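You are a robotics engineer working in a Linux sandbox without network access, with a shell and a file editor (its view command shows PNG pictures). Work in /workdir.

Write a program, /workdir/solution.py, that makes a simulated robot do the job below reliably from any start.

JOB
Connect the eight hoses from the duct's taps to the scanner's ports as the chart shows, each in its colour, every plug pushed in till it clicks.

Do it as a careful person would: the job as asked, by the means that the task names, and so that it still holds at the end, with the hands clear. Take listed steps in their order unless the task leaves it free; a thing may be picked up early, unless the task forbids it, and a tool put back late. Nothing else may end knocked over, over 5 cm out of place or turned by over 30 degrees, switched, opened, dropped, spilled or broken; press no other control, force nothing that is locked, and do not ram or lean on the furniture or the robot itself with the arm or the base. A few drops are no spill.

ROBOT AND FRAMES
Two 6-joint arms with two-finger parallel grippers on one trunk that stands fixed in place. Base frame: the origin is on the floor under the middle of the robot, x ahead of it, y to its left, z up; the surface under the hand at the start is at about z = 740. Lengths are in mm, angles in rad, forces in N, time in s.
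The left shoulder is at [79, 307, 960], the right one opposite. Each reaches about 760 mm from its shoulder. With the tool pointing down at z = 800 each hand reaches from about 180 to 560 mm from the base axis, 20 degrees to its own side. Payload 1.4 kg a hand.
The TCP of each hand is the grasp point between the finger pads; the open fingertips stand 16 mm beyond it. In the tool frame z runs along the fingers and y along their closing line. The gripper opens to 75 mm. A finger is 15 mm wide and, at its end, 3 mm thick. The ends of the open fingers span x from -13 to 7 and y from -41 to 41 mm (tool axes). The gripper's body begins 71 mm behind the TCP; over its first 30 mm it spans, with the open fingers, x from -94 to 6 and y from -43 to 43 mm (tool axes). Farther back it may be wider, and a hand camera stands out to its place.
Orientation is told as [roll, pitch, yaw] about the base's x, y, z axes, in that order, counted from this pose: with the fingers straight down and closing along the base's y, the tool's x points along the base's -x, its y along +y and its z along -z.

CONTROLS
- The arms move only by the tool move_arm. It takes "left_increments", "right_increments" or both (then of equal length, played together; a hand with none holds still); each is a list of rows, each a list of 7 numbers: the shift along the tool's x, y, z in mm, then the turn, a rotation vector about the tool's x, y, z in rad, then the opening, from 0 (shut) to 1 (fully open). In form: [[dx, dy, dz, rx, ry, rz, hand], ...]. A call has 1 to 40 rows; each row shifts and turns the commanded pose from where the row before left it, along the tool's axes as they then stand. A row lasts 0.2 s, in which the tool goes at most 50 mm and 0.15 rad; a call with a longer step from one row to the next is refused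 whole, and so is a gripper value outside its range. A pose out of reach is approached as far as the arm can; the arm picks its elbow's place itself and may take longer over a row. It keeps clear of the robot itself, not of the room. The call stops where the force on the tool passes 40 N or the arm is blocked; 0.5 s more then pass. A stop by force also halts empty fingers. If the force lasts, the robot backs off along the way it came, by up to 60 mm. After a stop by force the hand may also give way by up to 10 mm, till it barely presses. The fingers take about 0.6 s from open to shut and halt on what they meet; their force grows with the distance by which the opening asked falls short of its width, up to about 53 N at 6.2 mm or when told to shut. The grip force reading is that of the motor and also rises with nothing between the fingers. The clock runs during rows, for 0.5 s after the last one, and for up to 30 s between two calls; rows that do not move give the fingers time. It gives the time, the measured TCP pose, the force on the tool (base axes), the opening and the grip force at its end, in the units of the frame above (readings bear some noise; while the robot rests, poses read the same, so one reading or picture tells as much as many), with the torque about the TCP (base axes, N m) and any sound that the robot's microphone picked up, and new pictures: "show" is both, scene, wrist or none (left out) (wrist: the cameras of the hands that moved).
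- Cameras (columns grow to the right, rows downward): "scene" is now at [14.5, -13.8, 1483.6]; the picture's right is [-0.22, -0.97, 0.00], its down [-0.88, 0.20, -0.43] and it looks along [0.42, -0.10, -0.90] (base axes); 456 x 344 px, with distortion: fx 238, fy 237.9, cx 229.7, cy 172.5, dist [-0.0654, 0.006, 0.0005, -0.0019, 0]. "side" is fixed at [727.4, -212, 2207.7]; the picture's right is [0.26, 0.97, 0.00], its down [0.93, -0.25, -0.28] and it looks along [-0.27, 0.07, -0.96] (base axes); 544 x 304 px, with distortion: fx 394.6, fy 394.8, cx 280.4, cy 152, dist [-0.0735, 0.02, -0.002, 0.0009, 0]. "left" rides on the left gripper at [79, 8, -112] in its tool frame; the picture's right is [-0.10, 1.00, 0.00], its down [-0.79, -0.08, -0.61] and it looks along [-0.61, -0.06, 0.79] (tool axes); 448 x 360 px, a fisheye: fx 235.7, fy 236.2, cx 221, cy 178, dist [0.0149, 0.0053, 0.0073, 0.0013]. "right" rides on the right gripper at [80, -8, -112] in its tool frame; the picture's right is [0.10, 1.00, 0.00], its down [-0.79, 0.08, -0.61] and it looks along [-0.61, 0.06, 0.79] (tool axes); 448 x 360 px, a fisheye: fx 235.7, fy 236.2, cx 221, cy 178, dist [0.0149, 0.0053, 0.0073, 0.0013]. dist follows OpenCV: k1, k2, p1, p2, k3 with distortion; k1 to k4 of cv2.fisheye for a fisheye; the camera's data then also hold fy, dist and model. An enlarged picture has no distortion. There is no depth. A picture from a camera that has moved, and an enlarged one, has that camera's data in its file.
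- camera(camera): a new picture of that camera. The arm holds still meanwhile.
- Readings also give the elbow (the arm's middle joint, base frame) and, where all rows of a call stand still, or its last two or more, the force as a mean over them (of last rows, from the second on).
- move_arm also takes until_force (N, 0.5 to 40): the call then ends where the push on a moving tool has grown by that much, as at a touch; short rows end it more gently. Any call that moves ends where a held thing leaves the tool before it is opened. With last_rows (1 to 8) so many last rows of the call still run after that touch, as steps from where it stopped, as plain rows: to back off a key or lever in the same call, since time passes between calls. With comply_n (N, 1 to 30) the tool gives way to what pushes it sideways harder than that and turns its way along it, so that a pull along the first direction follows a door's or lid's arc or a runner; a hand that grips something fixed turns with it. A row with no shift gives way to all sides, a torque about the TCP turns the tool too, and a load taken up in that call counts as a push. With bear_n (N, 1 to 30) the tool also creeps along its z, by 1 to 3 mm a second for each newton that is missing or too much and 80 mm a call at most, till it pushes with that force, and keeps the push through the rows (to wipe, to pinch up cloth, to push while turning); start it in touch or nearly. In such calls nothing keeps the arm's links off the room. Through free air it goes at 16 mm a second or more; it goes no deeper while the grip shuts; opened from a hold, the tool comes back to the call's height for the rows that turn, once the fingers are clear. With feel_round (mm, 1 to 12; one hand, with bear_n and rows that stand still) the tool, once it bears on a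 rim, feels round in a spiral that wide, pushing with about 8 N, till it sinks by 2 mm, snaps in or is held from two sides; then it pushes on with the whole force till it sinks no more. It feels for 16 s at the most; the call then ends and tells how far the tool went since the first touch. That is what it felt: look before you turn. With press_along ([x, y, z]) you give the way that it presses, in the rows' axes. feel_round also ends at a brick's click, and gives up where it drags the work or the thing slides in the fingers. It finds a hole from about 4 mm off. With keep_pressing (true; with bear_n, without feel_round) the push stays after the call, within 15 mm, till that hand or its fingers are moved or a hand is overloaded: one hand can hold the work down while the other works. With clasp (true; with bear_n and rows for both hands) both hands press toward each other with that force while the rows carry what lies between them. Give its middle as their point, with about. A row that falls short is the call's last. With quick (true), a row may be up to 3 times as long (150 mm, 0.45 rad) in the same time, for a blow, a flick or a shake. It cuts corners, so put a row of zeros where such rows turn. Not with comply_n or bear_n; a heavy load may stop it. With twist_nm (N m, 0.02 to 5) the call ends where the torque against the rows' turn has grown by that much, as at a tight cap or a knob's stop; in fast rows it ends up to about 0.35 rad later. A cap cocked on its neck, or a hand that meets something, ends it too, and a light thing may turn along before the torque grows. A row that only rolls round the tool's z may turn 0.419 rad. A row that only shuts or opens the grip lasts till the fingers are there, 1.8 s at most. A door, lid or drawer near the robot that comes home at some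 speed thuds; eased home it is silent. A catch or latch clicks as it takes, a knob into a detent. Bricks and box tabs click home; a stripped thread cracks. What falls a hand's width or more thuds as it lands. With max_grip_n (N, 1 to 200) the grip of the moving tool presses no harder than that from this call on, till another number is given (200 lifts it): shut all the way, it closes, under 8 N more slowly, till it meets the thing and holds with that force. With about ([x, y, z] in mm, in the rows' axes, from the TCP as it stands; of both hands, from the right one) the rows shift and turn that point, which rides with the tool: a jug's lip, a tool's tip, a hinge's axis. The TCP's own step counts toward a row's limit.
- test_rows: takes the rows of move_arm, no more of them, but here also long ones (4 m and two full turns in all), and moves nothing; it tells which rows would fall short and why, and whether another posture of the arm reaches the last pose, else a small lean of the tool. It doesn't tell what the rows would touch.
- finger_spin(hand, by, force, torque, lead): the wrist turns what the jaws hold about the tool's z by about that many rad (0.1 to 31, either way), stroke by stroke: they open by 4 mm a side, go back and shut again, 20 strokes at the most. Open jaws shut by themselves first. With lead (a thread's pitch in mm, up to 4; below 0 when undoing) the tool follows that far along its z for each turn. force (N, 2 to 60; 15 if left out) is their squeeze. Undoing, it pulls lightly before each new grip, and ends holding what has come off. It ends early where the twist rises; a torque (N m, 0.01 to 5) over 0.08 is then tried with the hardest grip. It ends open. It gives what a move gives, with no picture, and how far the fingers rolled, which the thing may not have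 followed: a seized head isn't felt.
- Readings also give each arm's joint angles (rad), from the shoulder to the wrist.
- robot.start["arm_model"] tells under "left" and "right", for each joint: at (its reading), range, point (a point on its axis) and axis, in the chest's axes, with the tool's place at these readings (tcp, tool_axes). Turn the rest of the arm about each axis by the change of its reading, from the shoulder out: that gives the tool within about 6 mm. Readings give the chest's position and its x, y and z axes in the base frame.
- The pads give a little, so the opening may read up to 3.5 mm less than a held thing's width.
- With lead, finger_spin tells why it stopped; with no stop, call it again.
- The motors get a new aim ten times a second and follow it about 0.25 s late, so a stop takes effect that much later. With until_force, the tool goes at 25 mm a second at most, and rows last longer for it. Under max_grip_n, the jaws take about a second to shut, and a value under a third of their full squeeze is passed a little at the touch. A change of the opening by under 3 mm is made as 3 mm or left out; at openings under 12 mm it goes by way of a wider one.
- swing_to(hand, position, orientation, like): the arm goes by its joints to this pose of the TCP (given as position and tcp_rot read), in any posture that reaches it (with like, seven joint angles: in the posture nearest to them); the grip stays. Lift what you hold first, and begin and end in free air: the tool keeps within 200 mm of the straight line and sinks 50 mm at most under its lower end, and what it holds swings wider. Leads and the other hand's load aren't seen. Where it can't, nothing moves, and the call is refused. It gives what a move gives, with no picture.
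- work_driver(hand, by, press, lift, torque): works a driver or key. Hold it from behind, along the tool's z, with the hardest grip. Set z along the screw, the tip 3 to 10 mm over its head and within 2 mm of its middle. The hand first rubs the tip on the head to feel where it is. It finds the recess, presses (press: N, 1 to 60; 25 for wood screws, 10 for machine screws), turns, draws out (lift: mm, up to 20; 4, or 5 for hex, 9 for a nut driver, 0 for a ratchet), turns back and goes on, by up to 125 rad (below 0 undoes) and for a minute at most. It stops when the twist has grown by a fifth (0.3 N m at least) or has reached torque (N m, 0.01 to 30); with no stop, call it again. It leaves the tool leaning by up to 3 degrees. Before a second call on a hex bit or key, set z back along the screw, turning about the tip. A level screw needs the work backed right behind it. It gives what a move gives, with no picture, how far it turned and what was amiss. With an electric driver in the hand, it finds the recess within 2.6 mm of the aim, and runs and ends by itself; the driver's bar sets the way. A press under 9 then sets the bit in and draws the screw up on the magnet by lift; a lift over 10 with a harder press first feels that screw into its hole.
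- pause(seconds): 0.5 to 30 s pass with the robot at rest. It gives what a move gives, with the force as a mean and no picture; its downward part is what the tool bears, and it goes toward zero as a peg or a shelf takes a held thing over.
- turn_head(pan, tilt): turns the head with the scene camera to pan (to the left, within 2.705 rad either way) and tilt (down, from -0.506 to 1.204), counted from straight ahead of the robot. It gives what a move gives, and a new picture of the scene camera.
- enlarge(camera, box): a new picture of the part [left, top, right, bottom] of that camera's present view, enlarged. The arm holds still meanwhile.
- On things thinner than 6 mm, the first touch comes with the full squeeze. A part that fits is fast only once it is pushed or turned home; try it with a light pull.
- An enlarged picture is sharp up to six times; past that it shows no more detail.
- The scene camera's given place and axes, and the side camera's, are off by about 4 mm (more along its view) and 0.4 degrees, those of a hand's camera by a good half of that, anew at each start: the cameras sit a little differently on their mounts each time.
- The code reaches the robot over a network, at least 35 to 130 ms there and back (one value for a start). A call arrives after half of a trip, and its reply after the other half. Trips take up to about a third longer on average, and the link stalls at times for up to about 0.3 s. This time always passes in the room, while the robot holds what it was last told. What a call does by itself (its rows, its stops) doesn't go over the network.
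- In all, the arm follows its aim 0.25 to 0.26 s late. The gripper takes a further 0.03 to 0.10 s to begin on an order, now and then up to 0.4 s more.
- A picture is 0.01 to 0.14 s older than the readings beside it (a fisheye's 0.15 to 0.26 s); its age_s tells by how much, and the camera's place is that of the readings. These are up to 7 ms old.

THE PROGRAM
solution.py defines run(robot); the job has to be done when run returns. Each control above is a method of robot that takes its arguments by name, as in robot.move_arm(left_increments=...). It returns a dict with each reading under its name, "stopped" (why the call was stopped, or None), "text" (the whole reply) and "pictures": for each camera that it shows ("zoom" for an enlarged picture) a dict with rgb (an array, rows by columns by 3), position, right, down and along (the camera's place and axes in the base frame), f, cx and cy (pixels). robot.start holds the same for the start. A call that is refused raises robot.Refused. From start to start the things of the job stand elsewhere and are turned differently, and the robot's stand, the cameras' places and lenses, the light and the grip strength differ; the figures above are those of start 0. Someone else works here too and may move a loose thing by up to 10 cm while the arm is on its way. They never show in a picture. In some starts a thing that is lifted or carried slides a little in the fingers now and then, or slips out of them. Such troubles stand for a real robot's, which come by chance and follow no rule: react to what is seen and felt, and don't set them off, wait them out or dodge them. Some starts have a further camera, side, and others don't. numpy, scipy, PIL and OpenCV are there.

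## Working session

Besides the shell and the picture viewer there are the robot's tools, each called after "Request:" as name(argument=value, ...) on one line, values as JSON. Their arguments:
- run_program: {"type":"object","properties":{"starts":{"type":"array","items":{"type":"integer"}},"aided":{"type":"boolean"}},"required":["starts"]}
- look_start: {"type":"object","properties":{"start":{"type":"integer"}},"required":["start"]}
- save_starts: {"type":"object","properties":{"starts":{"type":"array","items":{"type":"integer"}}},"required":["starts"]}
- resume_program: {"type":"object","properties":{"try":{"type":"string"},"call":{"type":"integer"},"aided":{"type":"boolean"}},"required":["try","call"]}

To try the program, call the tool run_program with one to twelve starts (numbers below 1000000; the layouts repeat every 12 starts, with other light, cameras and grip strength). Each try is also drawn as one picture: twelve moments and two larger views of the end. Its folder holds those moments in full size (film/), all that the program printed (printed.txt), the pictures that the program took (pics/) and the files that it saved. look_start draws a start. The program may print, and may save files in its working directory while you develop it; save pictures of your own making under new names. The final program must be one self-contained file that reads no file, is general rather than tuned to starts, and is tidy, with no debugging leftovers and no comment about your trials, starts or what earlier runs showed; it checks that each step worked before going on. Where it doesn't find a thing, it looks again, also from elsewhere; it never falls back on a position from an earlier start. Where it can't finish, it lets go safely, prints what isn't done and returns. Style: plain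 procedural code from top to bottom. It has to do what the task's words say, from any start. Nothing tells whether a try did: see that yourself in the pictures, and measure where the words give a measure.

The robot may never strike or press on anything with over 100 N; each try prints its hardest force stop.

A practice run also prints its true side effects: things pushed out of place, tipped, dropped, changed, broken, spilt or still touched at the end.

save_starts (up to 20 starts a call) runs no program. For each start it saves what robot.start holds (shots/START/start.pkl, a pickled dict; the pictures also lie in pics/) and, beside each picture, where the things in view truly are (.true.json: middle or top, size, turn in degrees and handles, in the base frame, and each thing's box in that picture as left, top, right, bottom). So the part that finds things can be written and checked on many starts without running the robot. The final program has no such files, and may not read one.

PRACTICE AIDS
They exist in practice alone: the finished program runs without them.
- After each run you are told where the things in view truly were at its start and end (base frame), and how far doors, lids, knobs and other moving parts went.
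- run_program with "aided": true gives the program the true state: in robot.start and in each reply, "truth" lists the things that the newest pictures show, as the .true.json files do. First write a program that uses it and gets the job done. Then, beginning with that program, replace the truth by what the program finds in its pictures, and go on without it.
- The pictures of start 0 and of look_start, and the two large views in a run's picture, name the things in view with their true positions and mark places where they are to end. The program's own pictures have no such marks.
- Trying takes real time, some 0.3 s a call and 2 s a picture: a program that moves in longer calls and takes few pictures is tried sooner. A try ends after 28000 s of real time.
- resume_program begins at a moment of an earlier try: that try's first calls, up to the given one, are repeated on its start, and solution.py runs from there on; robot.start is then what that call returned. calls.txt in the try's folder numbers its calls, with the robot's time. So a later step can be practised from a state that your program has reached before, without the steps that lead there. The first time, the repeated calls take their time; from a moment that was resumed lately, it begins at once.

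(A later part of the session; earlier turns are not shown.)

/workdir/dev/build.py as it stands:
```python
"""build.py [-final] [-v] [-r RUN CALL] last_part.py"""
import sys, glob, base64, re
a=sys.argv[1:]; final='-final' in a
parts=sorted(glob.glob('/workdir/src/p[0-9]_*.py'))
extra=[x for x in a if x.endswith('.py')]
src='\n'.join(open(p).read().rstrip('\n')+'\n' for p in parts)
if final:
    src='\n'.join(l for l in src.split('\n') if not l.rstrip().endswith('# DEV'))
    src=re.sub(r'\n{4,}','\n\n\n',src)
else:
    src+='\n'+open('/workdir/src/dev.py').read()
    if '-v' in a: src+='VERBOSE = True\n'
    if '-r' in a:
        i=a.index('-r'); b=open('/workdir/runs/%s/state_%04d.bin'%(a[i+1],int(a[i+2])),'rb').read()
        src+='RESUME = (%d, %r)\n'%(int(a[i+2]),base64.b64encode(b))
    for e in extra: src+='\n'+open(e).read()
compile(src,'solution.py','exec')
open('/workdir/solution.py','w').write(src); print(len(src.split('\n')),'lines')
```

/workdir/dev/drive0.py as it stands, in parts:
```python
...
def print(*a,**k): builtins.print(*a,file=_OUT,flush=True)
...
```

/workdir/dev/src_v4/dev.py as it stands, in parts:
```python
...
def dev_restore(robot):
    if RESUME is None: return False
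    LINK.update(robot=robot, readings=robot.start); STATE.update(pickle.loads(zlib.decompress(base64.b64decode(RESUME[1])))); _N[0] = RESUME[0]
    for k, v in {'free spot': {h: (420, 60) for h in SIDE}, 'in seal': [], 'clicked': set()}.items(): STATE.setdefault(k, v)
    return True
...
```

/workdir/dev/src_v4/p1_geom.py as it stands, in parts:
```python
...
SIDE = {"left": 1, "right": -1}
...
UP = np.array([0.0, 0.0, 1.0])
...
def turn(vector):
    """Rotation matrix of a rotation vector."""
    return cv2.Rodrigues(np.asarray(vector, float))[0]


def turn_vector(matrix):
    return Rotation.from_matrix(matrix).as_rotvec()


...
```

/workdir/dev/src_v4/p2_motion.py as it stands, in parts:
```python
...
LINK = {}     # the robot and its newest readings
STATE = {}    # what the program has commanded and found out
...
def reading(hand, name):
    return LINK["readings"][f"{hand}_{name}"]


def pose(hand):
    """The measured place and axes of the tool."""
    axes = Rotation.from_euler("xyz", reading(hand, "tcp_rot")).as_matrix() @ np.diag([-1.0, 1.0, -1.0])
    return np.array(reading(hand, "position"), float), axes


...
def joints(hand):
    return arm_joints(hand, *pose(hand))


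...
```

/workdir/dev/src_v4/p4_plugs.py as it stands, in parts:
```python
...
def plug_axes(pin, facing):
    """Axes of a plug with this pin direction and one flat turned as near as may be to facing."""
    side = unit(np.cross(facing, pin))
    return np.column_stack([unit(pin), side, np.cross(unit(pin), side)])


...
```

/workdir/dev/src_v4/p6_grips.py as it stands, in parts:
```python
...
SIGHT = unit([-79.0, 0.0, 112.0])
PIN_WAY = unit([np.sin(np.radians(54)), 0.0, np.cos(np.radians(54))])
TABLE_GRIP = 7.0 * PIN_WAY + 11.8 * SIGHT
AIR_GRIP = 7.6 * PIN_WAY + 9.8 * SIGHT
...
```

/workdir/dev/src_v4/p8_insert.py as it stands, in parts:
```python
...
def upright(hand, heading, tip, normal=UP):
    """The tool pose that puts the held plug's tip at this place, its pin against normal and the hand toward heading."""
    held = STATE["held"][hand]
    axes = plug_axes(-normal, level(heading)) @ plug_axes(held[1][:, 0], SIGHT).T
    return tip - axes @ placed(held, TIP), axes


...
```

```bash
cd /workdir; grep -E "TRY|slide|ENTER|watch|find|held" runs/054_start48/out.txt | awk '$1>=648 && $1<=716' | cut -c1-150; echo; grep -E "TRY|slide|ENTER|watch|find|held" runs/054_start50/out.txt | awk '$1>=370 && $1<=445' | cut -c1-150
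```

```text
 649 1015.5 held r [ 562. -281.  942.] pin 11.1 y 0.0 dep 12.8 th 59.8 side -0.2 roll -9 mis 0.08 q 0.82 w 14.5
 650 1015.5 find r G s 0.97 ahead -2.3 left 4.1 h 61.0 view 4.3 -1.0 lean 2.2 off [8.8 3.5 7.2] [ 0.9 -2.4 -2.5]
 652 1020.8 watch r G s 0.90 ahead -0.9 left 1.7 h 21.8 view 2.8 -1.6 lean 1.4 held [23.4 -0.1 30.4]
 654 1022.6 watch r G s 0.84 ahead 1.5 left 0.1 h 7.0 view 1.7 -2.5 lean 0.7 held [23.3 -0.3 30.3]
 656 1024.1 watch r G s 0.78 ahead -3.2 left -0.4 h 2.5 view -2.0 1.8 lean 1.3 held [23.6 -0.3 29.8]
 658 1025.6 watch r G s 0.80 ahead -1.2 left 0.1 h 5.5 view 0.0 0.0 lean 0.2 held [23.5 -0.2 30. ]
 658 1025.6 TRY r G ahead -1.2 left 0.1 h 5.5 skew 52 cam 24
 659 1027.3    slide 2.0 [-3.5 -0.  -2. ]
 660 1028.1    slide 3.5 [-3.7  0.6 -2.2]
 661 1028.9    slide 5.0 [-3.4  0.2 -2.5]
 662 1029.7    slide 6.5 [-2.7  0.6 -2.3]
 663 1030.5    slide 8.0 [-2.2  1.7 -2.6]
 664 1031.3    slide 9.5 [-1.4  1.  -2.7]
 665 1032.1    slide 11.0 [-0.3  0.6 -3. ]
 666 1032.9    slide 12.5 [-0.3  1.  -3.2]
 667 1033.7    slide 14.0 [-0.2  1.2 -3.3]
 669 1035.3 watch r G s 0.77 ahead 0.3 left -0.4 h -2.1 view -0.4 -0.0 lean 2.1 held [23.1 -0.6 30.7]
 669 1035.3 ENTER right G 0 2.169 False
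 671 1037.6 held r [ 552. -284.  926.] pin 11.2 y 0.0 dep 13.1 th 60.0 side 0.0 roll -9 mis 0.08 q 0.86 w 14.5
 672 1037.6 find r G s 0.95 ahead -10.9 left -1.0 h 43.5 view -4.5 3.1 lean 2.7 off [8.2 3.3 8.7] [ 0.6 -2.4 -2.3]
 674 1042.0 watch r G s 0.92 ahead -1.6 left 1.1 h 24.9 view 2.1 -1.7 lean 0.6 held [23.7  0.  29.9]
 676 1043.8 watch r G s 0.81 ahead -2.9 left 0.5 h 8.1 view -0.5 1.2 lean 0.5 held [23.6  0.  30.1]
 676 1043.8 TRY r G ahead -2.9 left 0.5 h 8.1 skew 52 cam 25
 677 1045.5    slide 2.0 [-2.7 -0.2 -0.8]
 678 1046.2    slide 3.5 [-2.6 -0.2 -0.9]
 679 1047.0    slide 5.0 [-2.5 -0.2 -1.2]
 680 1047.9    slide 6.5 [-2.5 -0.1 -1.2]
 681 1048.7    slide 8.0 [-2.5  0.3 -1.3]
 682 1049.5    slide 9.5 [-1.9  0.7 -1.4]
 683 1050.3    slide 11.0 [-0.7  0.9 -1.5]
 684 1051.1    slide 12.5 [-0.   1.2 -1.4]
 685 1051.9    slide 14.0 [ 1.2  1.  -1.4]
 686 1052.7    slide 15.5 [ 1.9  1.  -1.9]
 687 1053.5    slide 17.0 [ 3.8  1.8 -1.8]
 688 1054.3    slide 18.5 [ 4.3  1.5 -1.8]
 690 1055.9 watch r G s 0.75 ahead 3.9 left -0.7 h 0.4 view 1.6 -3.7 lean 1.9 held [23.7 -0.4 29.7]
 690 1055.9 ENTER right G 0 -0.799 False
 692 1058.3 held r [ 557. -285.  928.] pin 11.1 y -0.1 dep 12.6 th 60.5 side -0.3 roll -9 mis 0.08 q 0.80 w 14.3
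 693 1058.3 find r G s 0.95 ahead -6.0 left 1.8 h 45.5 view 0.6 0.8 lean 2.1 off [8.1 1.5 8.5] [ 0.6 -2.5 -2.4]
 695 1062.8 watch r G s 0.91 ahead -2.0 left -0.1 h 24.9 view 0.8 -2.1 lean 0.9 held [23.6  0.  29.8]
 697 1064.5 watch r G s 0.81 ahead -1.3 left -1.0 h 7.8 view -0.7 -0.9 lean 0.3 held [23.3 -0.1 29.9]
 699 1065.9 watch r G s 0.79 ahead -2.9 left 1.5 h 6.9 view 0.2 2.0 lean 0.4 held [23.9 -0.1 29.4]
 699 1065.9 TRY r G ahead -2.9 left 1.5 h 6.9 skew 52 cam 23
 700 1067.6    slide 2.0 [-3.3  0.8 -0.8]
 701 1068.4    slide 3.5 [-3.2  0.9 -1.1]
 702 1069.2    slide 5.0 [-3.2  1.  -1.3]
 703 1070.0    slide 6.5 [-2.2  1.5 -1.2]
 704 1070.8    slide 8.0 [-1.4  1.9 -1.7]
 705 1071.7    slide 9.5 [-1.3  1.9 -1.7]
 706 1072.5    slide 11.0 [-1.2  2.  -1.9]
 707 1073.3    slide 12.5 [-1.   2.1 -2. ]
 708 1074.0    slide 14.0 [ 0.1  2.9 -2.2]
 709 1074.8    slide 15.5 [ 0.5  3.8 -1.9]
 710 1075.6    slide 17.0 [ 2.6  4.4 -2. ]
 711 1076.4    slide 18.5 [ 4.7  4.5 -2.2]
 713 1078.0 watch r G s 0.76 ahead 3.0 left 1.9 h 0.2 view 3.3 -1.3 lean 4.3 held [24.7 -0.5 27.5]
 713 1078.0 ENTER right G 1.2 -0.806 False
 715 1080.4 held r [ 558. -280.  927.] pin 10.9 y -0.2 dep 12.7 th 65.3 side -0.5 roll 28 mis 0.09 q 0.86 w 13.2

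 370  563.7    slide 11.0 [-0.3 -0.3 -2.9]
 371  564.5    slide 12.5 [ 0.5 -0.4 -3.7]
 373  566.1 watch l A s 0.96 ahead 0.2 left 0.1 h -3.7 view -0.9 -0.1 lean 4.3 held [18.5 -0.  30.4]
 373  566.1 ENTER left A 0 3.809 True
 374  566.1 held r [283. -12. 876.] pin 9.7 y 0.3 dep 6.8 th 61.9 side -0.4 roll 28 mis 0.06 q 0.87 w 13.2
 375  566.1 find r 3 s 0.97 ahead -19.4 left 5.1 h 52.5 view -0.9 5.7 lean 8.4 off [ 2.1 20.6 17.9] [ 3.2 -3.2 -0.1]
 377  570.9 watch r 3 s 0.92 ahead -11.6 left 1.4 h 19.8 view -2.7 2.1 lean 0.9 held [26.8  0.1 22.8]
 379  572.6 watch r 3 s 0.89 ahead -4.2 left 0.8 h 7.1 view -0.7 1.0 lean 0.9 held [26.5 -0.1 22.9]
 381  574.0 watch r 3 s 0.89 ahead -3.9 left -1.3 h 6.1 view -1.3 -1.0 lean 1.0 held [27.   0.3 23. ]
 383  575.4 watch r 3 s 0.90 ahead -2.7 left 0.8 h 5.7 view 0.1 0.8 lean 5.2 held [26.3  0.1 23.7]
 385  577.3 watch r 3 s 0.93 ahead -3.4 left -2.5 h 6.9 view -0.7 -2.3 lean 4.2 held [26.6 -0.2 23.2]
 387  579.0 watch r 3 s 0.90 ahead -3.4 left -1.1 h 5.2 view -1.2 -0.9 lean 0.5 held [26.7 -0.2 22.8]
 389  580.4 watch r 3 s 0.90 ahead -3.4 left 0.2 h 5.3 view -0.8 0.4 lean 0.5 held [27.1 -0.2 23.2]
 389  580.4 TRY r 3 ahead -3.4 left 0.2 h 5.3 skew 13 cam 15
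 390  582.1    slide 2.0 [-4.3  1.8  0.7]
 391  582.9    slide 3.5 [-4.3  1.4  0.5]
 392  583.7    slide 5.0 [-4.1  1.4  0.4]
 393  584.5    slide 6.5 [-3.5  1.3  0.2]
 394  585.3    slide 8.0 [-1.4  1.7 -0.1]
 395  586.1    slide 9.5 [-1.   1.5 -0.1]
 396  586.9    slide 11.0 [ 1.1  1.9 -0.2]
 397  587.7    slide 12.5 [ 3.5  1.3 -0.4]
 399  589.3 watch r 3 s 0.87 ahead 2.7 left 0.1 h 1.1 view 3.1 -0.8 lean 1.3 held [26.9 -0.  22.5]
 399  589.3 ENTER right 3 0 -1.592 False
 401  591.6 held r [282. -13. 877.] pin 9.7 y 0.3 dep 6.3 th 62.3 side -0.6 roll 30 mis 0.04 q 0.91 w 12.9
 402  591.6 find r 3 s 0.97 ahead -15.5 left 5.7 h 50.7 view 2.3 5.5 lean 0.5 off [ 1.3 19.7 20.2] [ 3.4 -3.2 -0.2]
 404  596.2 watch r 3 s 0.93 ahead -13.6 left 1.3 h 22.0 view -3.6 2.4 lean 1.4 held [26.9 -0.2 22.4]
 406  597.9 watch r 3 s 0.91 ahead -5.5 left -1.0 h 5.6 view -3.0 -0.1 lean 0.7 held [26.7  0.2 22.7]
 408  599.3 watch r 3 s 0.90 ahead -4.9 left 0.3 h 3.3 view -3.0 1.2 lean 0.5 held [26.7 -0.1 22.6]
 408  599.3 TRY r 3 ahead -4.9 left 0.3 h 3.3 skew 16 cam 10
 409  601.0    slide 2.0 [-3.6  1.3  0.8]
 410  601.8    slide 3.5 [-3.4  1.5  0.7]
 411  602.6    slide 5.0 [-3.   1.1  0.5]
 412  603.4    slide 6.5 [-1.6  1.6  0.2]
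 413  604.2    slide 8.0 [-0.4  1.8  0.1]
 414  605.0    slide 9.5 [ 1.1  1.8 -0.3]
 415  605.8    slide 11.0 [ 2.1  1.9 -0.1]
 416  606.7    slide 12.5 [ 3.7  2.1 -0.5]
 417  607.5    slide 14.0 [ 5.6  2.1 -0.5]
 419  609.1 watch r 3 s 0.86 ahead 5.8 left 0.2 h 0.9 view 5.9 -1.8 lean 0.6 held [27.4 -0.1 22. ]
 419  609.1 ENTER right 3 0 -1.794 False
 421  611.4 held r [283. -13. 875.] pin 9.6 y -0.3 dep 6.4 th 62.8 side 0.4 roll 28 mis 0.04 q 0.92 w 12.9
 422  611.4 find r 3 s 0.96 ahead -14.6 left 6.5 h 49.0 view 3.5 5.9 lean 0.9 off [ 1.5 19.3 20. ] [ 3.3 -3.2 -0.2]
 424  615.6 watch r 3 s 0.93 ahead -9.3 left -1.1 h 19.1 view -1.3 -0.7 lean 0.5 held [27.  -0.2 22.5]
 426  617.5 watch r 3 s 0.91 ahead -6.3 left 0.8 h 8.2 view -2.1 1.4 lean 0.7 held [27.2  0.  22.6]
 428  619.1 watch r 3 s 0.91 ahead -4.0 left 0.3 h 6.4 view -0.8 0.5 lean 0.4 held [27.  -0.4 22.2]
 430  620.4 watch r 3 s 0.91 ahead -3.0 left 3.6 h 7.5 view 1.4 3.4 lean 0.6 held [26.8 -0.2 22.9]
 432  621.7 watch r 3 s 0.91 ahead -2.8 left 0.4 h 7.2 view 0.6 0.3 lean 0.5 held [26.9 -0.1 22.6]
 432  621.7 TRY r 3 ahead -2.8 left 0.4 h 7.2 skew 14 cam 13
 433  623.6    slide 2.0 [-2.1  0.8  0.8]
 434  624.4    slide 3.5 [-1.6  0.5  0.7]
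 435  625.2    slide 5.0 [-0.5  0.3  0.6]
 436  626.0    slide 6.5 [ 0.8 -0.   0.2]
 437  626.8    slide 8.0 [2.7 0.1 0. ]
 438  627.6    slide 9.5 [ 4.2  0.6 -0.1]
 440  629.2 watch r 3 s 0.89 ahead 2.8 left -0.4 h 0.8 view 3.0 -1.3 lean 1.4 held [27.3 -0.2 22.6]
 440  629.2 ENTER right 3 1.2 -1.303 False
 442  631.5 held r [282. -16. 876.] pin 9.7 y 0.1 dep 6.7 th 63.1 side 0.2 roll 29 mis 0.04 q 0.91 w 12.9
 443  631.5 find r 3 s 0.96 ahead -19.0 left 4.7 h 50.6 view -1.1 5.2 lean 1.5 off [ 1.7 19.5 20.3] [ 3.3 -3.2 -0.3]
 445  635.7 watch r 3 s 0.93 ahead -11.2 left 0.9 h 20.0 view -2.2 1.7 lean 0.5 held [27.  -0.1 22.7]
```

```bash
cd /workdir; ls runs | tail -50 | tr '\n' ' '; cat > dev/ent2.py <<'EOF'
import sys,re,numpy as np
R=[]
for d in sys.argv[1:]:
    th={}; first={}
    for l in open(d+'/out.txt'):
        t=l[12:]; w=t.split()
        if t.startswith('held'): m=re.search(r'pin (\S+) y (\S+) dep (\S+) th (\S+)',t); th[w[1]]=float(m.group(4)),float(m.group(3)),float(m.group(1))
        if t.startswith('faults'): first={}
        if t.startswith('TRY'): tr=(w[1],w[2],float(w[10]),float(w[12]),float(w[4]),float(w[6])); sl=[]
        if t.strip().startswith('slide'): sl.append([float(x) for x in re.findall(r'-?\d+\.\d*',t)[1:]])
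        if t.startswith('ENTER'):
            n=first[w[2]]=first.get(w[2],0)+1
            R.append((d[-7:],int(l[:4]),tr[1],n,th[tr[0]][0],tr[2],tr[3],w[-1]=='True',sl[0],sl[-1]))
if __name__=='__main__':
    for lo,hi in ((40,52),(52,55),(55,57),(57,59),(59,61),(61,70)):
        x=[r[7] for r in R if lo<=r[4]<hi and r[3]==1]; print('th',lo,hi,sum(x),len(x))
    for lo,hi in ((0,15),(15,22),(22,30),(30,40),(40,50),(50,90)):
        x=[r[7] for r in R if lo<=r[6]<hi and r[3]==1]; print('cam',lo,hi,sum(x),len(x))
    for r in R:
        if not r[7]: print(r)
EOF
python3 dev/ent2.py runs/054_start* runs/04[0-9]_start* 2>&1 | cut -c1-150
```

```text
042_start6 042_start7 042_start8 042_start9 043_start6 044_start6 045_start6 046_start6 047_start36 047_start37 047_start38 047_start39 047_start40 047_start41 047_start42 047_start43 047_start44 047_start45 047_start46 047_start47 048_start44 049_start37 049_start38 049_start39 049_start40 049_start44 049_start46 050_start37 050_start46 051_start37 051_start40 051_start42 051_start44 051_start45 051_start46 052_start47 053_start47 054_start48 054_start49 054_start50 054_start51 054_start52 054_start53 054_start54 054_start55 054_start56 054_start57 054_start58 054_start59 055_start53 th 40 52 8 9
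th 52 55 136 146
th 55 57 272 291
th 57 59 82 92
th 59 61 16 26
th 61 70 11 16
cam 0 15 1 7
cam 15 22 33 49
cam 22 30 92 105
cam 30 40 236 247
cam 40 50 149 157
cam 50 90 14 15
('start48', 385, '3', 1, 60.7, 5.0, 14.0, False, [-3.0, 0.5, 0.1], [2.2, 0.8, -0.7])
('start48', 669, 'G', 1, 59.8, 52.0, 24.0, False, [-3.5, -0.0, -2.0], [-0.2, 1.2, -3.3])
('start48', 690, 'G', 2, 60.0, 52.0, 25.0, False, [-2.7, -0.2, -0.8], [4.3, 1.5, -1.8])
('start48', 713, 'G', 3, 60.5, 52.0, 23.0, False, [-3.3, 0.8, -0.8], [4.7, 4.5, -2.2])
('start48', 770, 'G', 1, 61.0, 53.0, 19.0, False, [-1.5, 0.8, -1.1], [2.5, 1.6, -1.8])
('start48', 791, 'G', 2, 61.4, 52.0, 20.0, False, [-3.7, -1.0, -0.5], [4.7, 1.1, -1.5])
('start48', 811, 'G', 3, 61.0, 52.0, 21.0, False, [-3.1, 0.7, -1.0], [3.3, 2.6, -2.1])
('start48', 829, 'G', 4, 61.2, 52.0, 19.0, False, [-2.6, -0.6, -0.7], [3.6, 0.1, -1.3])
('start48', 859, 'G', 5, 61.5, 51.0, 22.0, False, [-4.1, 0.5, -1.2], [5.0, 3.4, -2.4])
('start48', 878, 'G', 6, 61.3, 51.0, 22.0, False, [-3.3, 1.4, -0.3], [5.0, 3.9, -1.3])
('start48', 1002, 'H', 1, 56.2, 36.0, 29.0, False, [-1.1, 0.3, -0.9], [2.9, 1.3, -1.6])
('start50', 399, '3', 1, 61.9, 13.0, 15.0, False, [-4.3, 1.8, 0.7], [3.5, 1.3, -0.4])
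('start50', 419, '3', 2, 62.3, 16.0, 10.0, False, [-3.6, 1.3, 0.8], [5.6, 2.1, -0.5])
('start50', 440, '3', 3, 62.8, 14.0, 13.0, False, [-2.1, 0.8, 0.8], [4.2, 0.6, -0.1])
('start50', 458, '3', 4, 63.1, 16.0, 12.0, False, [-2.9, -1.1, 0.5], [4.6, -0.7, -0.1])
('start50', 482, '3', 5, 63.3, 15.0, 11.0, False, [-7.7, -0.7, 0.5], [-4.0, -1.5, -3.6])
('start50', 500, '3', 6, 63.3, 14.0, 13.0, False, [-2.9, 1.8, -0.7], [6.2, 2.9, -1.5])
('start50', 520, '3', 7, 63.7, 17.0, 9.0, False, [-2.9, -3.6, 0.6], [4.4, -3.5, -0.3])
('start50', 730, 'F', 1, 62.6, 29.0, 11.0, False, [-0.5, 0.4, -0.5], [2.9, 0.3, -1.0])
('start52', 447, '7', 1, 57.4, 12.0, 29.0, False, [-7.0, 1.2, -2.2], [1.0, 0.8, -4.3])
('start53', 1539, 'H', 1, 52.8, 37.0, 37.0, False, [0.0, 0.3, -0.7], [2.8, 0.8, -0.9])
('start56', 507, '4', 1, 53.5, -7.0, 39.0, False, [-0.6, -0.2, 1.6], [0.5, 0.0, -3.2])
('start56', 525, '4', 2, 54.1, -7.0, 37.0, False, [-2.7, -0.6, -0.7], [0.7, -0.1, -3.3])
('start57', 431, 'E', 1, 59.8, 29.0, 18.0, False, [0.2, 0.7, -1.0], [2.5, 0.9, -1.2])
('start57', 593, '4', 1, 60.7, -6.0, 13.0, False, [-1.6, -0.9, -0.1], [2.6, -0.6, -0.4])
('start58', 55, 'D', 1, 55.2, -17.0, 19.0, False, [-6.3, 1.1, -2.4], [-5.8, 1.4, -3.9])
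('start58', 451, '7', 1, 58.1, 18.0, 18.0, False, [-6.3, -1.3, -2.7], [-2.9, -0.4, -3.5])
('start59', 59, 'D', 1, 55.9, -33.0, 40.0, False, [-1.1, 0.4, -1.6], [2.3, 0.5, -1.5])
('_start0', 758, 'H', 1, 50.5, 34.0, 47.0, False, [-2.0, -1.0, -3.8], [-2.0, -1.0, -3.8])
('_start0', 776, 'H', 2, 51.1, 33.0, 43.0, False, [-4.6, -0.9, -3.0], [-4.2, -0.9, -3.3])
('_start1', 1100, 'H', 1, 59.1, 37.0, 25.0, False, [-0.4, -0.5, -0.9], [3.5, 0.0, -1.3])
('start10', 153, '5', 1, 54.5, 2.0, 49.0, False, [-2.8, -1.3, -0.6], [2.3, -2.0, -0.5])
('start10', 234, 'B', 1, 58.4, -19.0, 14.0, False, [-0.7, -0.4, -0.9], [2.6, -0.4, -1.4])
('start10', 360, '3', 1, 54.4, 2.0, 50.0, False, [-1.9, 1.1, -1.0], [1.8, 2.2, -0.2])
('start10', 510, '7', 1, 57.6, 17.0, 18.0, False, [-3.5, 1.5, -1.0], [4.4, 2.5, -2.0])
('start11', 367, 'A', 1, 55.6, -15.0, 44.0, False, [0.5, 0.8, -1.7], [2.1, 0.6, -1.5])
('_start2', 371, 'A', 1, 55.9, -6.0, 40.0, False, [0.0, 0.1, 0.2], [2.1, -0.1, 0.5])
('_start5', 646, 'A', 1, 55.8, -5.0, 29.0, False, [-1.2, -0.3, -0.3], [2.0, -0.8, -0.3])
('_start5', 663, 'A', 2, 55.7, -4.0, 30.0, False, [-2.3, 1.0, -0.2], [5.4, -0.2, -0.4])
('_start5', 689, 'A', 3, 56.1, -5.0, 27.0, False, [-1.6, 1.1, 0.1], [5.6, 1.0, -0.1])
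('_start5', 706, 'A', 4, 56.4, -4.0, 30.0, False, [-1.8, -2.2, -0.1], [3.1, -2.1, -0.1])
('_start5', 1291, '8', 1, 58.1, 25.0, 37.0, False, [-3.5, -1.2, -0.1], [1.1, -0.8, -3.3])
('_start5', 1380, 'H', 1, 56.4, 39.0, 34.0, False, [-0.2, 0.5, -0.5], [2.8, 0.9, -1.0])
('_start8', 160, '5', 1, 54.6, 23.0, 46.0, False, [-4.0, 0.5, -0.4], [2.5, 1.8, -0.2])
('_start9', 208, 'B', 1, 59.8, -32.0, 17.0, False, [-2.7, -0.6, -0.5], [2.5, -1.0, -0.9])
('_start9', 1133, '6', 1, 61.9, 5.0, 14.0, False, [-1.8, 0.9, -0.3], [4.1, 1.8, -0.8])
('start36', 237, 'B', 1, 55.8, -13.0, 34.0, False, [0.8, -0.9, -1.9], [1.3, -0.8, -1.9])
('start36', 358, 'A', 1, 55.0, -2.0, 39.0, False, [1.0, -0.2, -0.4], [2.9, -0.1, -0.5])
('start36', 459, 'E', 1, 56.3, 51.0, 29.0, False, [-1.0, 0.1, -0.5], [4.0, 1.4, -1.5])
('start36', 557, 'F', 1, 56.0, 38.0, 27.0, False, [1.4, -1.5, -1.2], [2.8, -1.5, -1.8])
('start37', 592, 'E', 1, 61.1, 52.0, 17.0, False, [0.1, 0.0, -0.8], [2.9, 0.7, -1.0])
('start37', 608, 'E', 2, 61.7, 51.0, 18.0, False, [-1.7, 0.2, -0.6], [4.7, 0.7, -1.0])
('start37', 627, 'E', 3, 62.1, 51.0, 15.0, False, [-3.3, 0.9, -0.6], [3.1, 1.8, -1.2])
('start38', 71, '2', 1, 53.8, 4.0, 29.0, False, [-1.5, 2.9, -0.7], [2.3, 2.8, -1.4])
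('start38', 492, 'E', 1, 58.8, 43.0, 17.0, False, [-0.5, 1.1, -0.6], [2.5, 1.7, -1.5])
('start38', 901, 'H', 1, 56.5, 30.0, 23.0, False, [-3.1, 2.1, -0.5], [2.0, 2.8, -1.2])
('start38', 920, 'H', 2, 56.7, 31.0, 24.0, False, [-1.7, 1.5, -1.0], [5.8, 3.2, -2.0])
('start38', 939, 'H', 3, 56.7, 31.0, 25.0, False, [-2.4, 2.5, -0.4], [3.9, 2.8, -1.4])
('start39', 241, '1', 1, 56.3, -2.0, 31.0, False, [-2.2, -0.1, -0.0], [-1.1, 0.1, -1.2])
('start40', 282, 'B', 1, 60.5, -27.0, 15.0, False, [-1.9, 0.1, -0.3], [2.9, -0.6, -0.8])
('start40', 309, '1', 1, 58.0, -7.0, 31.0, False, [-0.7, -0.1, -2.3], [0.4, 0.1, -3.2])
('start40', 600, 'F', 1, 55.0, 23.0, 42.0, False, [-1.9, 1.3, -1.1], [3.0, 1.5, -0.9])
('start43', 548, 'E', 1, 59.6, 44.0, 20.0, False, [-3.2, 0.1, -1.0], [3.0, 2.5, -1.8])
('start43', 567, 'E', 2, 59.5, 44.0, 21.0, False, [-3.4, 0.6, -0.9], [4.4, 1.5, -1.3])
('start43', 586, 'E', 3, 59.6, 43.0, 20.0, False, [-4.0, 0.8, -1.6], [0.6, -0.7, -3.4])
('start43', 663, 'E', 1, 60.0, 45.0, 16.0, False, [-1.0, 0.3, -0.5], [2.9, 1.9, -1.5])
('start43', 690, 'E', 2, 59.8, 43.0, 16.0, False, [-1.8, 0.4, -0.5], [4.3, 1.1, -1.5])
('start43', 716, 'E', 3, 60.0, 44.0, 20.0, False, [-3.4, -0.0, -0.5], [-1.5, 1.3, -2.0])
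('start43', 742, 'E', 4, 59.9, 43.0, 17.0, False, [-1.2, -1.6, -1.0], [0.5, -1.8, -2.7])
('start43', 768, 'E', 5, 60.3, 43.0, 17.0, False, [-7.1, -0.5, -1.3], [-1.2, 0.9, -2.8])
('start43', 796, 'E', 6, 61.0, 44.0, 16.0, False, [-3.9, 1.4, -1.1], [-1.2, 1.2, -2.0])
('start43', 1115, 'G', 1, 60.8, 48.0, 16.0, False, [0.1, -1.6, -1.0], [2.0, -0.6, -1.0])
('start43', 1137, 'G', 2, 60.7, 48.0, 16.0, False, [-1.7, 0.4, -0.7], [-0.1, 0.1, -2.2])
('start43', 1159, 'G', 3, 60.8, 47.0, 18.0, False, [-3.1, 1.8, -0.9], [3.7, 4.9, -2.1])
('start43', 1297, 'H', 1, 58.1, 31.0, 19.0, False, [-2.4, -0.8, -0.5], [2.7, 0.1, -0.8])
('start43', 1318, 'H', 2, 59.1, 30.0, 19.0, False, [-6.1, 0.1, -0.4], [4.8, 2.4, -1.5])
('start43', 1336, 'H', 3, 59.2, 30.0, 18.0, False, [-2.9, 0.3, 0.1], [3.4, 1.9, -0.6])
('start44', 558, '4', 1, 52.8, -4.0, 37.0, False, [-2.6, 0.2, -1.2], [1.8, -0.4, -3.6])
('start44', 740, '8', 1, 53.0, 12.0, 35.0, False, [-3.8, -1.6, -0.7], [1.2, -0.8, -4.0])
('start45', 409, 'A', 1, 57.2, -15.0, 19.0, False, [-1.8, 0.3, 0.3], [2.4, 0.6, -0.1])
('start45', 429, 'A', 2, 57.7, -14.0, 21.0, False, [-2.0, 1.2, -0.2], [4.9, 0.0, -0.7])
('start45', 446, 'A', 3, 58.1, -15.0, 19.0, False, [-1.5, 2.6, 0.0], [3.5, 3.0, -0.3])
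('start45', 463, 'A', 4, 58.6, -14.0, 20.0, False, [-1.8, -1.1, 0.0], [4.0, -1.4, -0.6])
('start45', 486, 'A', 5, 58.7, -15.0, 19.0, False, [-4.8, 1.2, -0.3], [6.8, 0.2, -0.7])
('start45', 506, 'A', 6, 59.4, -15.0, 15.0, False, [-2.0, 2.8, -0.1], [4.4, 2.3, -0.4])
('start45', 524, 'A', 7, 59.8, -15.0, 14.0, False, [-1.9, 0.0, -0.1], [4.8, 0.1, -0.1])
('start45', 768, 'A', 1, 55.4, -16.0, 25.0, False, [-1.8, 0.6, -0.5], [2.7, 0.7, -1.1])
('start45', 787, 'A', 2, 55.1, -15.0, 31.0, False, [-2.1, 0.2, 0.0], [4.7, -0.3, -0.6])
('start45', 804, 'A', 3, 55.0, -15.0, 27.0, False, [-1.7, 1.8, -0.0], [3.0, 1.5, -0.5])
('start45', 819, 'A', 4, 55.4, -15.0, 26.0, False, [-1.2, -1.3, -0.0], [3.5, -1.5, -0.4])
('start46', 368, 'A', 1, 55.3, -5.0, 22.0, False, [-1.7, -0.4, -0.4], [3.5, -0.3, -1.4])
('start46', 387, 'A', 2, 56.5, -4.0, 21.0, False, [-2.8, 0.4, -0.4], [4.9, 0.0, -1.9])
('start46', 409, 'A', 3, 57.2, -4.0, 18.0, False, [-3.4, 1.5, -0.6], [3.0, 1.6, -2.7])
('start46', 453, 'A', 1, 53.1, -4.0, 24.0, False, [-1.6, -0.1, -0.5], [2.8, 0.6, -1.3])
('start46', 574, '7', 1, 58.1, 19.0, 12.0, False, [-4.7, 0.6, -0.6], [2.4, 1.7, -1.4])
('start46', 594, '7', 2, 61.8, 20.0, 4.0, False, [-2.5, -0.9, -0.4], [4.8, -0.7, -1.5])
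('start46', 614, '7', 3, 62.1, 19.0, 4.0, False, [-4.1, 1.7, -0.6], [3.9, 2.5, -1.8])
('start46', 978, '6', 1, 56.1, 16.0, 17.0, False, [-1.8, -0.3, -0.2], [3.5, 0.3, -1.1])
('start38', 162, '5', 1, 53.7, 28.0, 31.0, False, [-4.1, 2.1, -0.5], [2.8, 3.2, -2.4])
('start38', 268, 'G', 1, 56.4, 47.0, 23.0, False, [-0.4, -0.0, 0.5], [4.1, 0.3, -0.5])
('start44', 160, '5', 1, 56.2, 20.0, 47.0, False, [-2.5, 1.0, -0.7], [2.6, 1.2, -0.8])
```

```bash
cd /workdir; awk '($1>=462 && $1<=484) || ($1>=514 && $1<=528)' runs/054_start49/out.txt | cut -c1-330
```

```text
 463  737.3 hanging r [ 375.   35. 1063.] pin 10.1 y -1.6 dep 32.1 th 55.1 side -8.2 roll -12 mis 0.04 q 0.85 w 74.9
 465  739.9 hanging r [ 375.   35. 1063.] pin 7.6 y 0.4 dep 10.1 th 56.4 side -7.6 roll -13 mis 0.03 q 0.89 w 74.9
 467  742.0 held r [ 374.   36. 1062.] pin 9.0 y 0.9 dep 8.4 th 57.7 side -0.7 roll 27 mis 0.07 q 0.90 w 13.3
 469  745.7   !! move_arm ['left hand out of reach, approached as far as the arm can: row 1 (row 1: the arm would meet the other arm; short by 13.0 mm and 0.07 rad)']
 470  747.4   swung left [ 1.  0. -1.  1.  1.  1.]
 471  748.2   swung right [-1. -1. -0. -1. -1. -0.]
 471  748.2   move l [ 423.  104. 1051.] err [-14.6 -18.  234.4] [ 59.1 -58.3  -3.4] sag [0 0 0 0 0 0] F [0.1, 0.9, 0.2]
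 471  748.2   move r [ 365. -102. 1054.] err [  1.1 129.7  16.8] [-5.4 -9.  -8.3] sag [0 0 0 0 0 0] F [-0.8, 0.7, 0.8]
 471  748.2 TROUBLE an arm was held up
 473  750.1   swung left [ 1.  1. -1.  0. -1. -0.]
 474  750.9   swung right [-1. -0. -0.  0.  1.  0.]
 475  750.9   !! move_arm ['left hand out of reach, approached as far as the arm can: row 1 (row 1: the arm would meet the other arm; short by 20.0 mm and 0.105 rad)']
 476  752.4   swung left [-0. -0.  1. -2. -0.  1.]
 477  753.2   swung right [-0. -1.  0.  0. -2.  0.]
 477  753.2   move l [ 423.  104. 1051.] err [-14.8 -17.6 232.7] [ 59.2 -58.   -3.6] sag [0 0 0 0 0 0] F [-0.3, 0.1, -0.8]
 477  753.2   move r [ 365. -102. 1054.] err [ -0.3 119.6  14. ] [-5.1 -8.4 -7.3] sag [0 0 0 0 0 0] F [0.0, -0.2, -1.2]
 479  755.7 TROUBLE an arm was held up
 481  757.6   swung left [0. 0. 0. 0. 0. 0.]
 483  765.0   swung right [-5. -1. -4. -2.  4.  1.]
 483  765.0 ====== ('B', '1', 'red')
 483  765.0 checkpoint
 514  820.6 hanging r [ 374.   36. 1063.] pin 7.3 y 1.1 dep 11.0 th 55.5 side -7.6 roll -13 mis 0.03 q 0.88 w 74.7
 516  823.4 held r [ 374.   38. 1062.] pin 9.6 y 0.8 dep 9.1 th 57.5 side -0.8 roll 28 mis 0.08 q 0.91 w 13.1
 517  823.4   !! move_arm ['left hand out of reach, approached as far as the arm can: row 2 (row 2: the arm would meet the other arm; short by 0.0 mm and 0.07 rad)', 'right hand out of reach, approached as far as the arm can: row 2 (row 2: the arm would meet the other arm; short by 0.0
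 517  826.9 NOTE not settled
 518  827.7   swung right [-2. -1.  0.  0.  1.  1.]
 518  827.7 TROUBLE an arm was held up
 519  828.9 NOTE not settled
 520  829.7   swung right [0. 0. 0. 0. 0. 0.]
 527  851.1   swung right [-4. -0. -2.  0. -0. -0.]
 527  851.1 ====== ('B', '1', 'red')
 527  851.1 checkpoint
```

```bash
cd /workdir; cat > dev/e37.py <<'EOF'
def trial(label, stages):
    rows={h:[] for h in SIDE}; cur={h:pose(h) for h in SIDE}
    n=40//len(stages)
    for st in stages:
        for h in SIDE:
            goal=st(h,cur[h]); p0,r0=cur[h]; tv=turn_vector(r0.T@goal[1]); prev=cur[h]
            for s in np.linspace(0,1,n+1)[1:]:
                nx=(p0+s*(goal[0]-p0), r0@turn(s*tv)); rows[h].append([*map(float,prev[1].T@(nx[0]-prev[0])),*map(float,turn_vector(prev[1].T@nx[1])),0.0]); prev=nx
            cur[h]=goal
    r=LINK['robot'].test_rows(left_increments=rows['left'],right_increments=rows['right'])
    print(label, n, r['text'][:260].replace('\n',' | '))
def run(robot):
    dev_restore(robot)
    STATE['held']={'left':(TABLE_GRIP,plug_axes(PIN_WAY,SIGHT)),'right':(AIR_GRIP,plug_axes(PIN_WAY,SIGHT))}
    for h in SIDE: print(h,pose(h)[0],joints(h),reading(h,'elbow'))
    low=min(SIDE,key=lambda h:pose(h)[0][2])
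    final=lambda h,c: upright(h,-50*SIDE[h],np.array([430 if h=='left' else 370,95*SIDE[h],1020]))
    tn=lambda a,ol=0,ou=0,al=None: (lambda h,c: (c[0]+np.array([0,SIDE[h]*(ol if h==low else ou),0]), turn(-(al if al is not None and h==low else a)*SIDE[h]*UP)@c[1]))
    trial('old',[tn(.45),final])
    trial('out70',[tn(0,70),final])
    trial('out70 turn',[tn(0,70),tn(.45),final])
    trial('out60+turn',[tn(.45,60),final])
    trial('out60+turn low only',[tn(0,60,0,.6),final])
    trial('turn low only',[tn(0,0,0,.6),final])
    trial('out60+turn.8',[tn(.8,60,0,.6),final])
    trial('out40+40+turn.6',[tn(.6,40,40),final])
EOF
python3 dev/build.py -r 054_start49 483 dev/e37.py
```

```text
1976 lines
```

Request:
resume_program(try="054_start49", call=516, aided=true)

```text
start 49: the program ran to its end; ended at 824 s after 8 calls; force stops 1, the hardest at 40 N; side effects: red test hose a is still touched; red test hose b is still touched; red test hose is still touched; picture: runs/056_start49/film.png
truly, at the start (base frame, mm): red test hose middle [323.0, 267.0, 744.0]; red hose plug middle [306.0, 166.0, 747.0], turned -178.0 degrees; red hose plug middle [348.0, 167.0, 747.0], turned -178.0 degrees; red test hose middle [431.0, 150.0, 748.0]; red hose plug middle [451.0, 53.0, 747.0], turned -163.0 degrees; red hose plug middle [492.0, 65.0, 747.0], turned -163.0 degrees; red test hose middle [465.0, 238.0, 744.0]; red hose plug middle [420.0, 146.0, 747.0], turned 166.0 degrees; red hose plug middle [461.0, 136.0, 747.0], turned 166.0 degrees; red test hose middle [696.0, 234.0, 744.0]; red hose plug middle [644.0, 145.0, 747.0], turned 161.0 degrees; blue test hose middle [315.0, -522.0, 746.0]; blue hose plug middle [296.0, -422.0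, 747.0], turned 0.0 degrees; blue hose plug middle [329.0, -421.0, 747.0], turned 3.0 degrees; blue test hose middle [366.0, -503.0, 744.0]; blue hose plug middle [395.0, -405.0, 747.0], turned -27.0 degrees
truly, at the end (base frame, mm): red test hose middle [478.0, -54.0, 888.0]; red hose plug middle [387.0, -45.0, 790.0], turned 102.0 degrees; red hose plug middle [555.0, -95.0, 856.0], turned 69.0 degrees; red test hose middle [473.0, -116.0, 902.0]; red hose plug middle [555.0, -55.0, 856.0], turned 84.0 degrees; red hose plug middle [387.0, -171.0, 790.0], turned -50.0 degrees; red test hose middle [383.0, 16.0, 1203.0]; red hose plug middle [400.0, 85.0, 1303.0], turned 0.0 degrees; red hose plug middle [374.0, 29.0, 1049.0], turned 135.0 degrees; red test hose middle [698.0, 233.0, 744.0]; red hose plug middle [644.0, 145.0, 747.0], turned 160.0 degrees; red hose plug middle [683.0, 132.0, 747.0], turned 161.0 degrees; blue test hose middle [315.0, -522.0, 746.0]; blue hose plug middle [296.0, -422.0, 747.0], turned 0.0 degrees; blue hose plug middle [329.0, -421.0, 747.0], turned 3.0 degrees; blue test hose middle [366.0, -503.0, 744.0]
left [ 407.4   85.7 1295.6] [-0.98  0.21  0.82  0.71  1.21 -1.19] [101.1, 238.1, 1218.0]
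right [ 364.5   35.8 1071.2] [ 1.06  0.19  1.29  0.62 -0.74 -0.36] [94.1, -240.0, 1219.0]
old 20 every row is in reach
out70 20 left hand would fall short: row 21 (row 21: the arm would meet the other arm; short by 9.0 mm and 0.052 rad; another posture of the arm reaches the last pose) | right hand would fall short: row 11, 12, 13, 14, 15, 16, 17, 19 (row 11: the arm would meet the other
out70 turn 13 right hand would fall short: row 7, 8, 9, 10, 11, 12, 13 (row 7: the arm would meet the other arm; short by 4.0 mm and 0.0 rad; another posture of the arm reaches the last pose)
out60+turn 20 every row is in reach
out60+turn low only 20 left hand would fall short: row 21 (row 21: the arm would meet the other arm; short by 12.0 mm and 0.07 rad; another posture of the arm reaches the last pose) | right hand would fall short: row 7, 8, 9, 12, 14, 15, 17, 20 (row 7: the arm would meet the other arm
turn low only 20 every row is in reach
out60+turn.8 20 every row is in reach
out40+40+turn.6 20 every row is in reach
```

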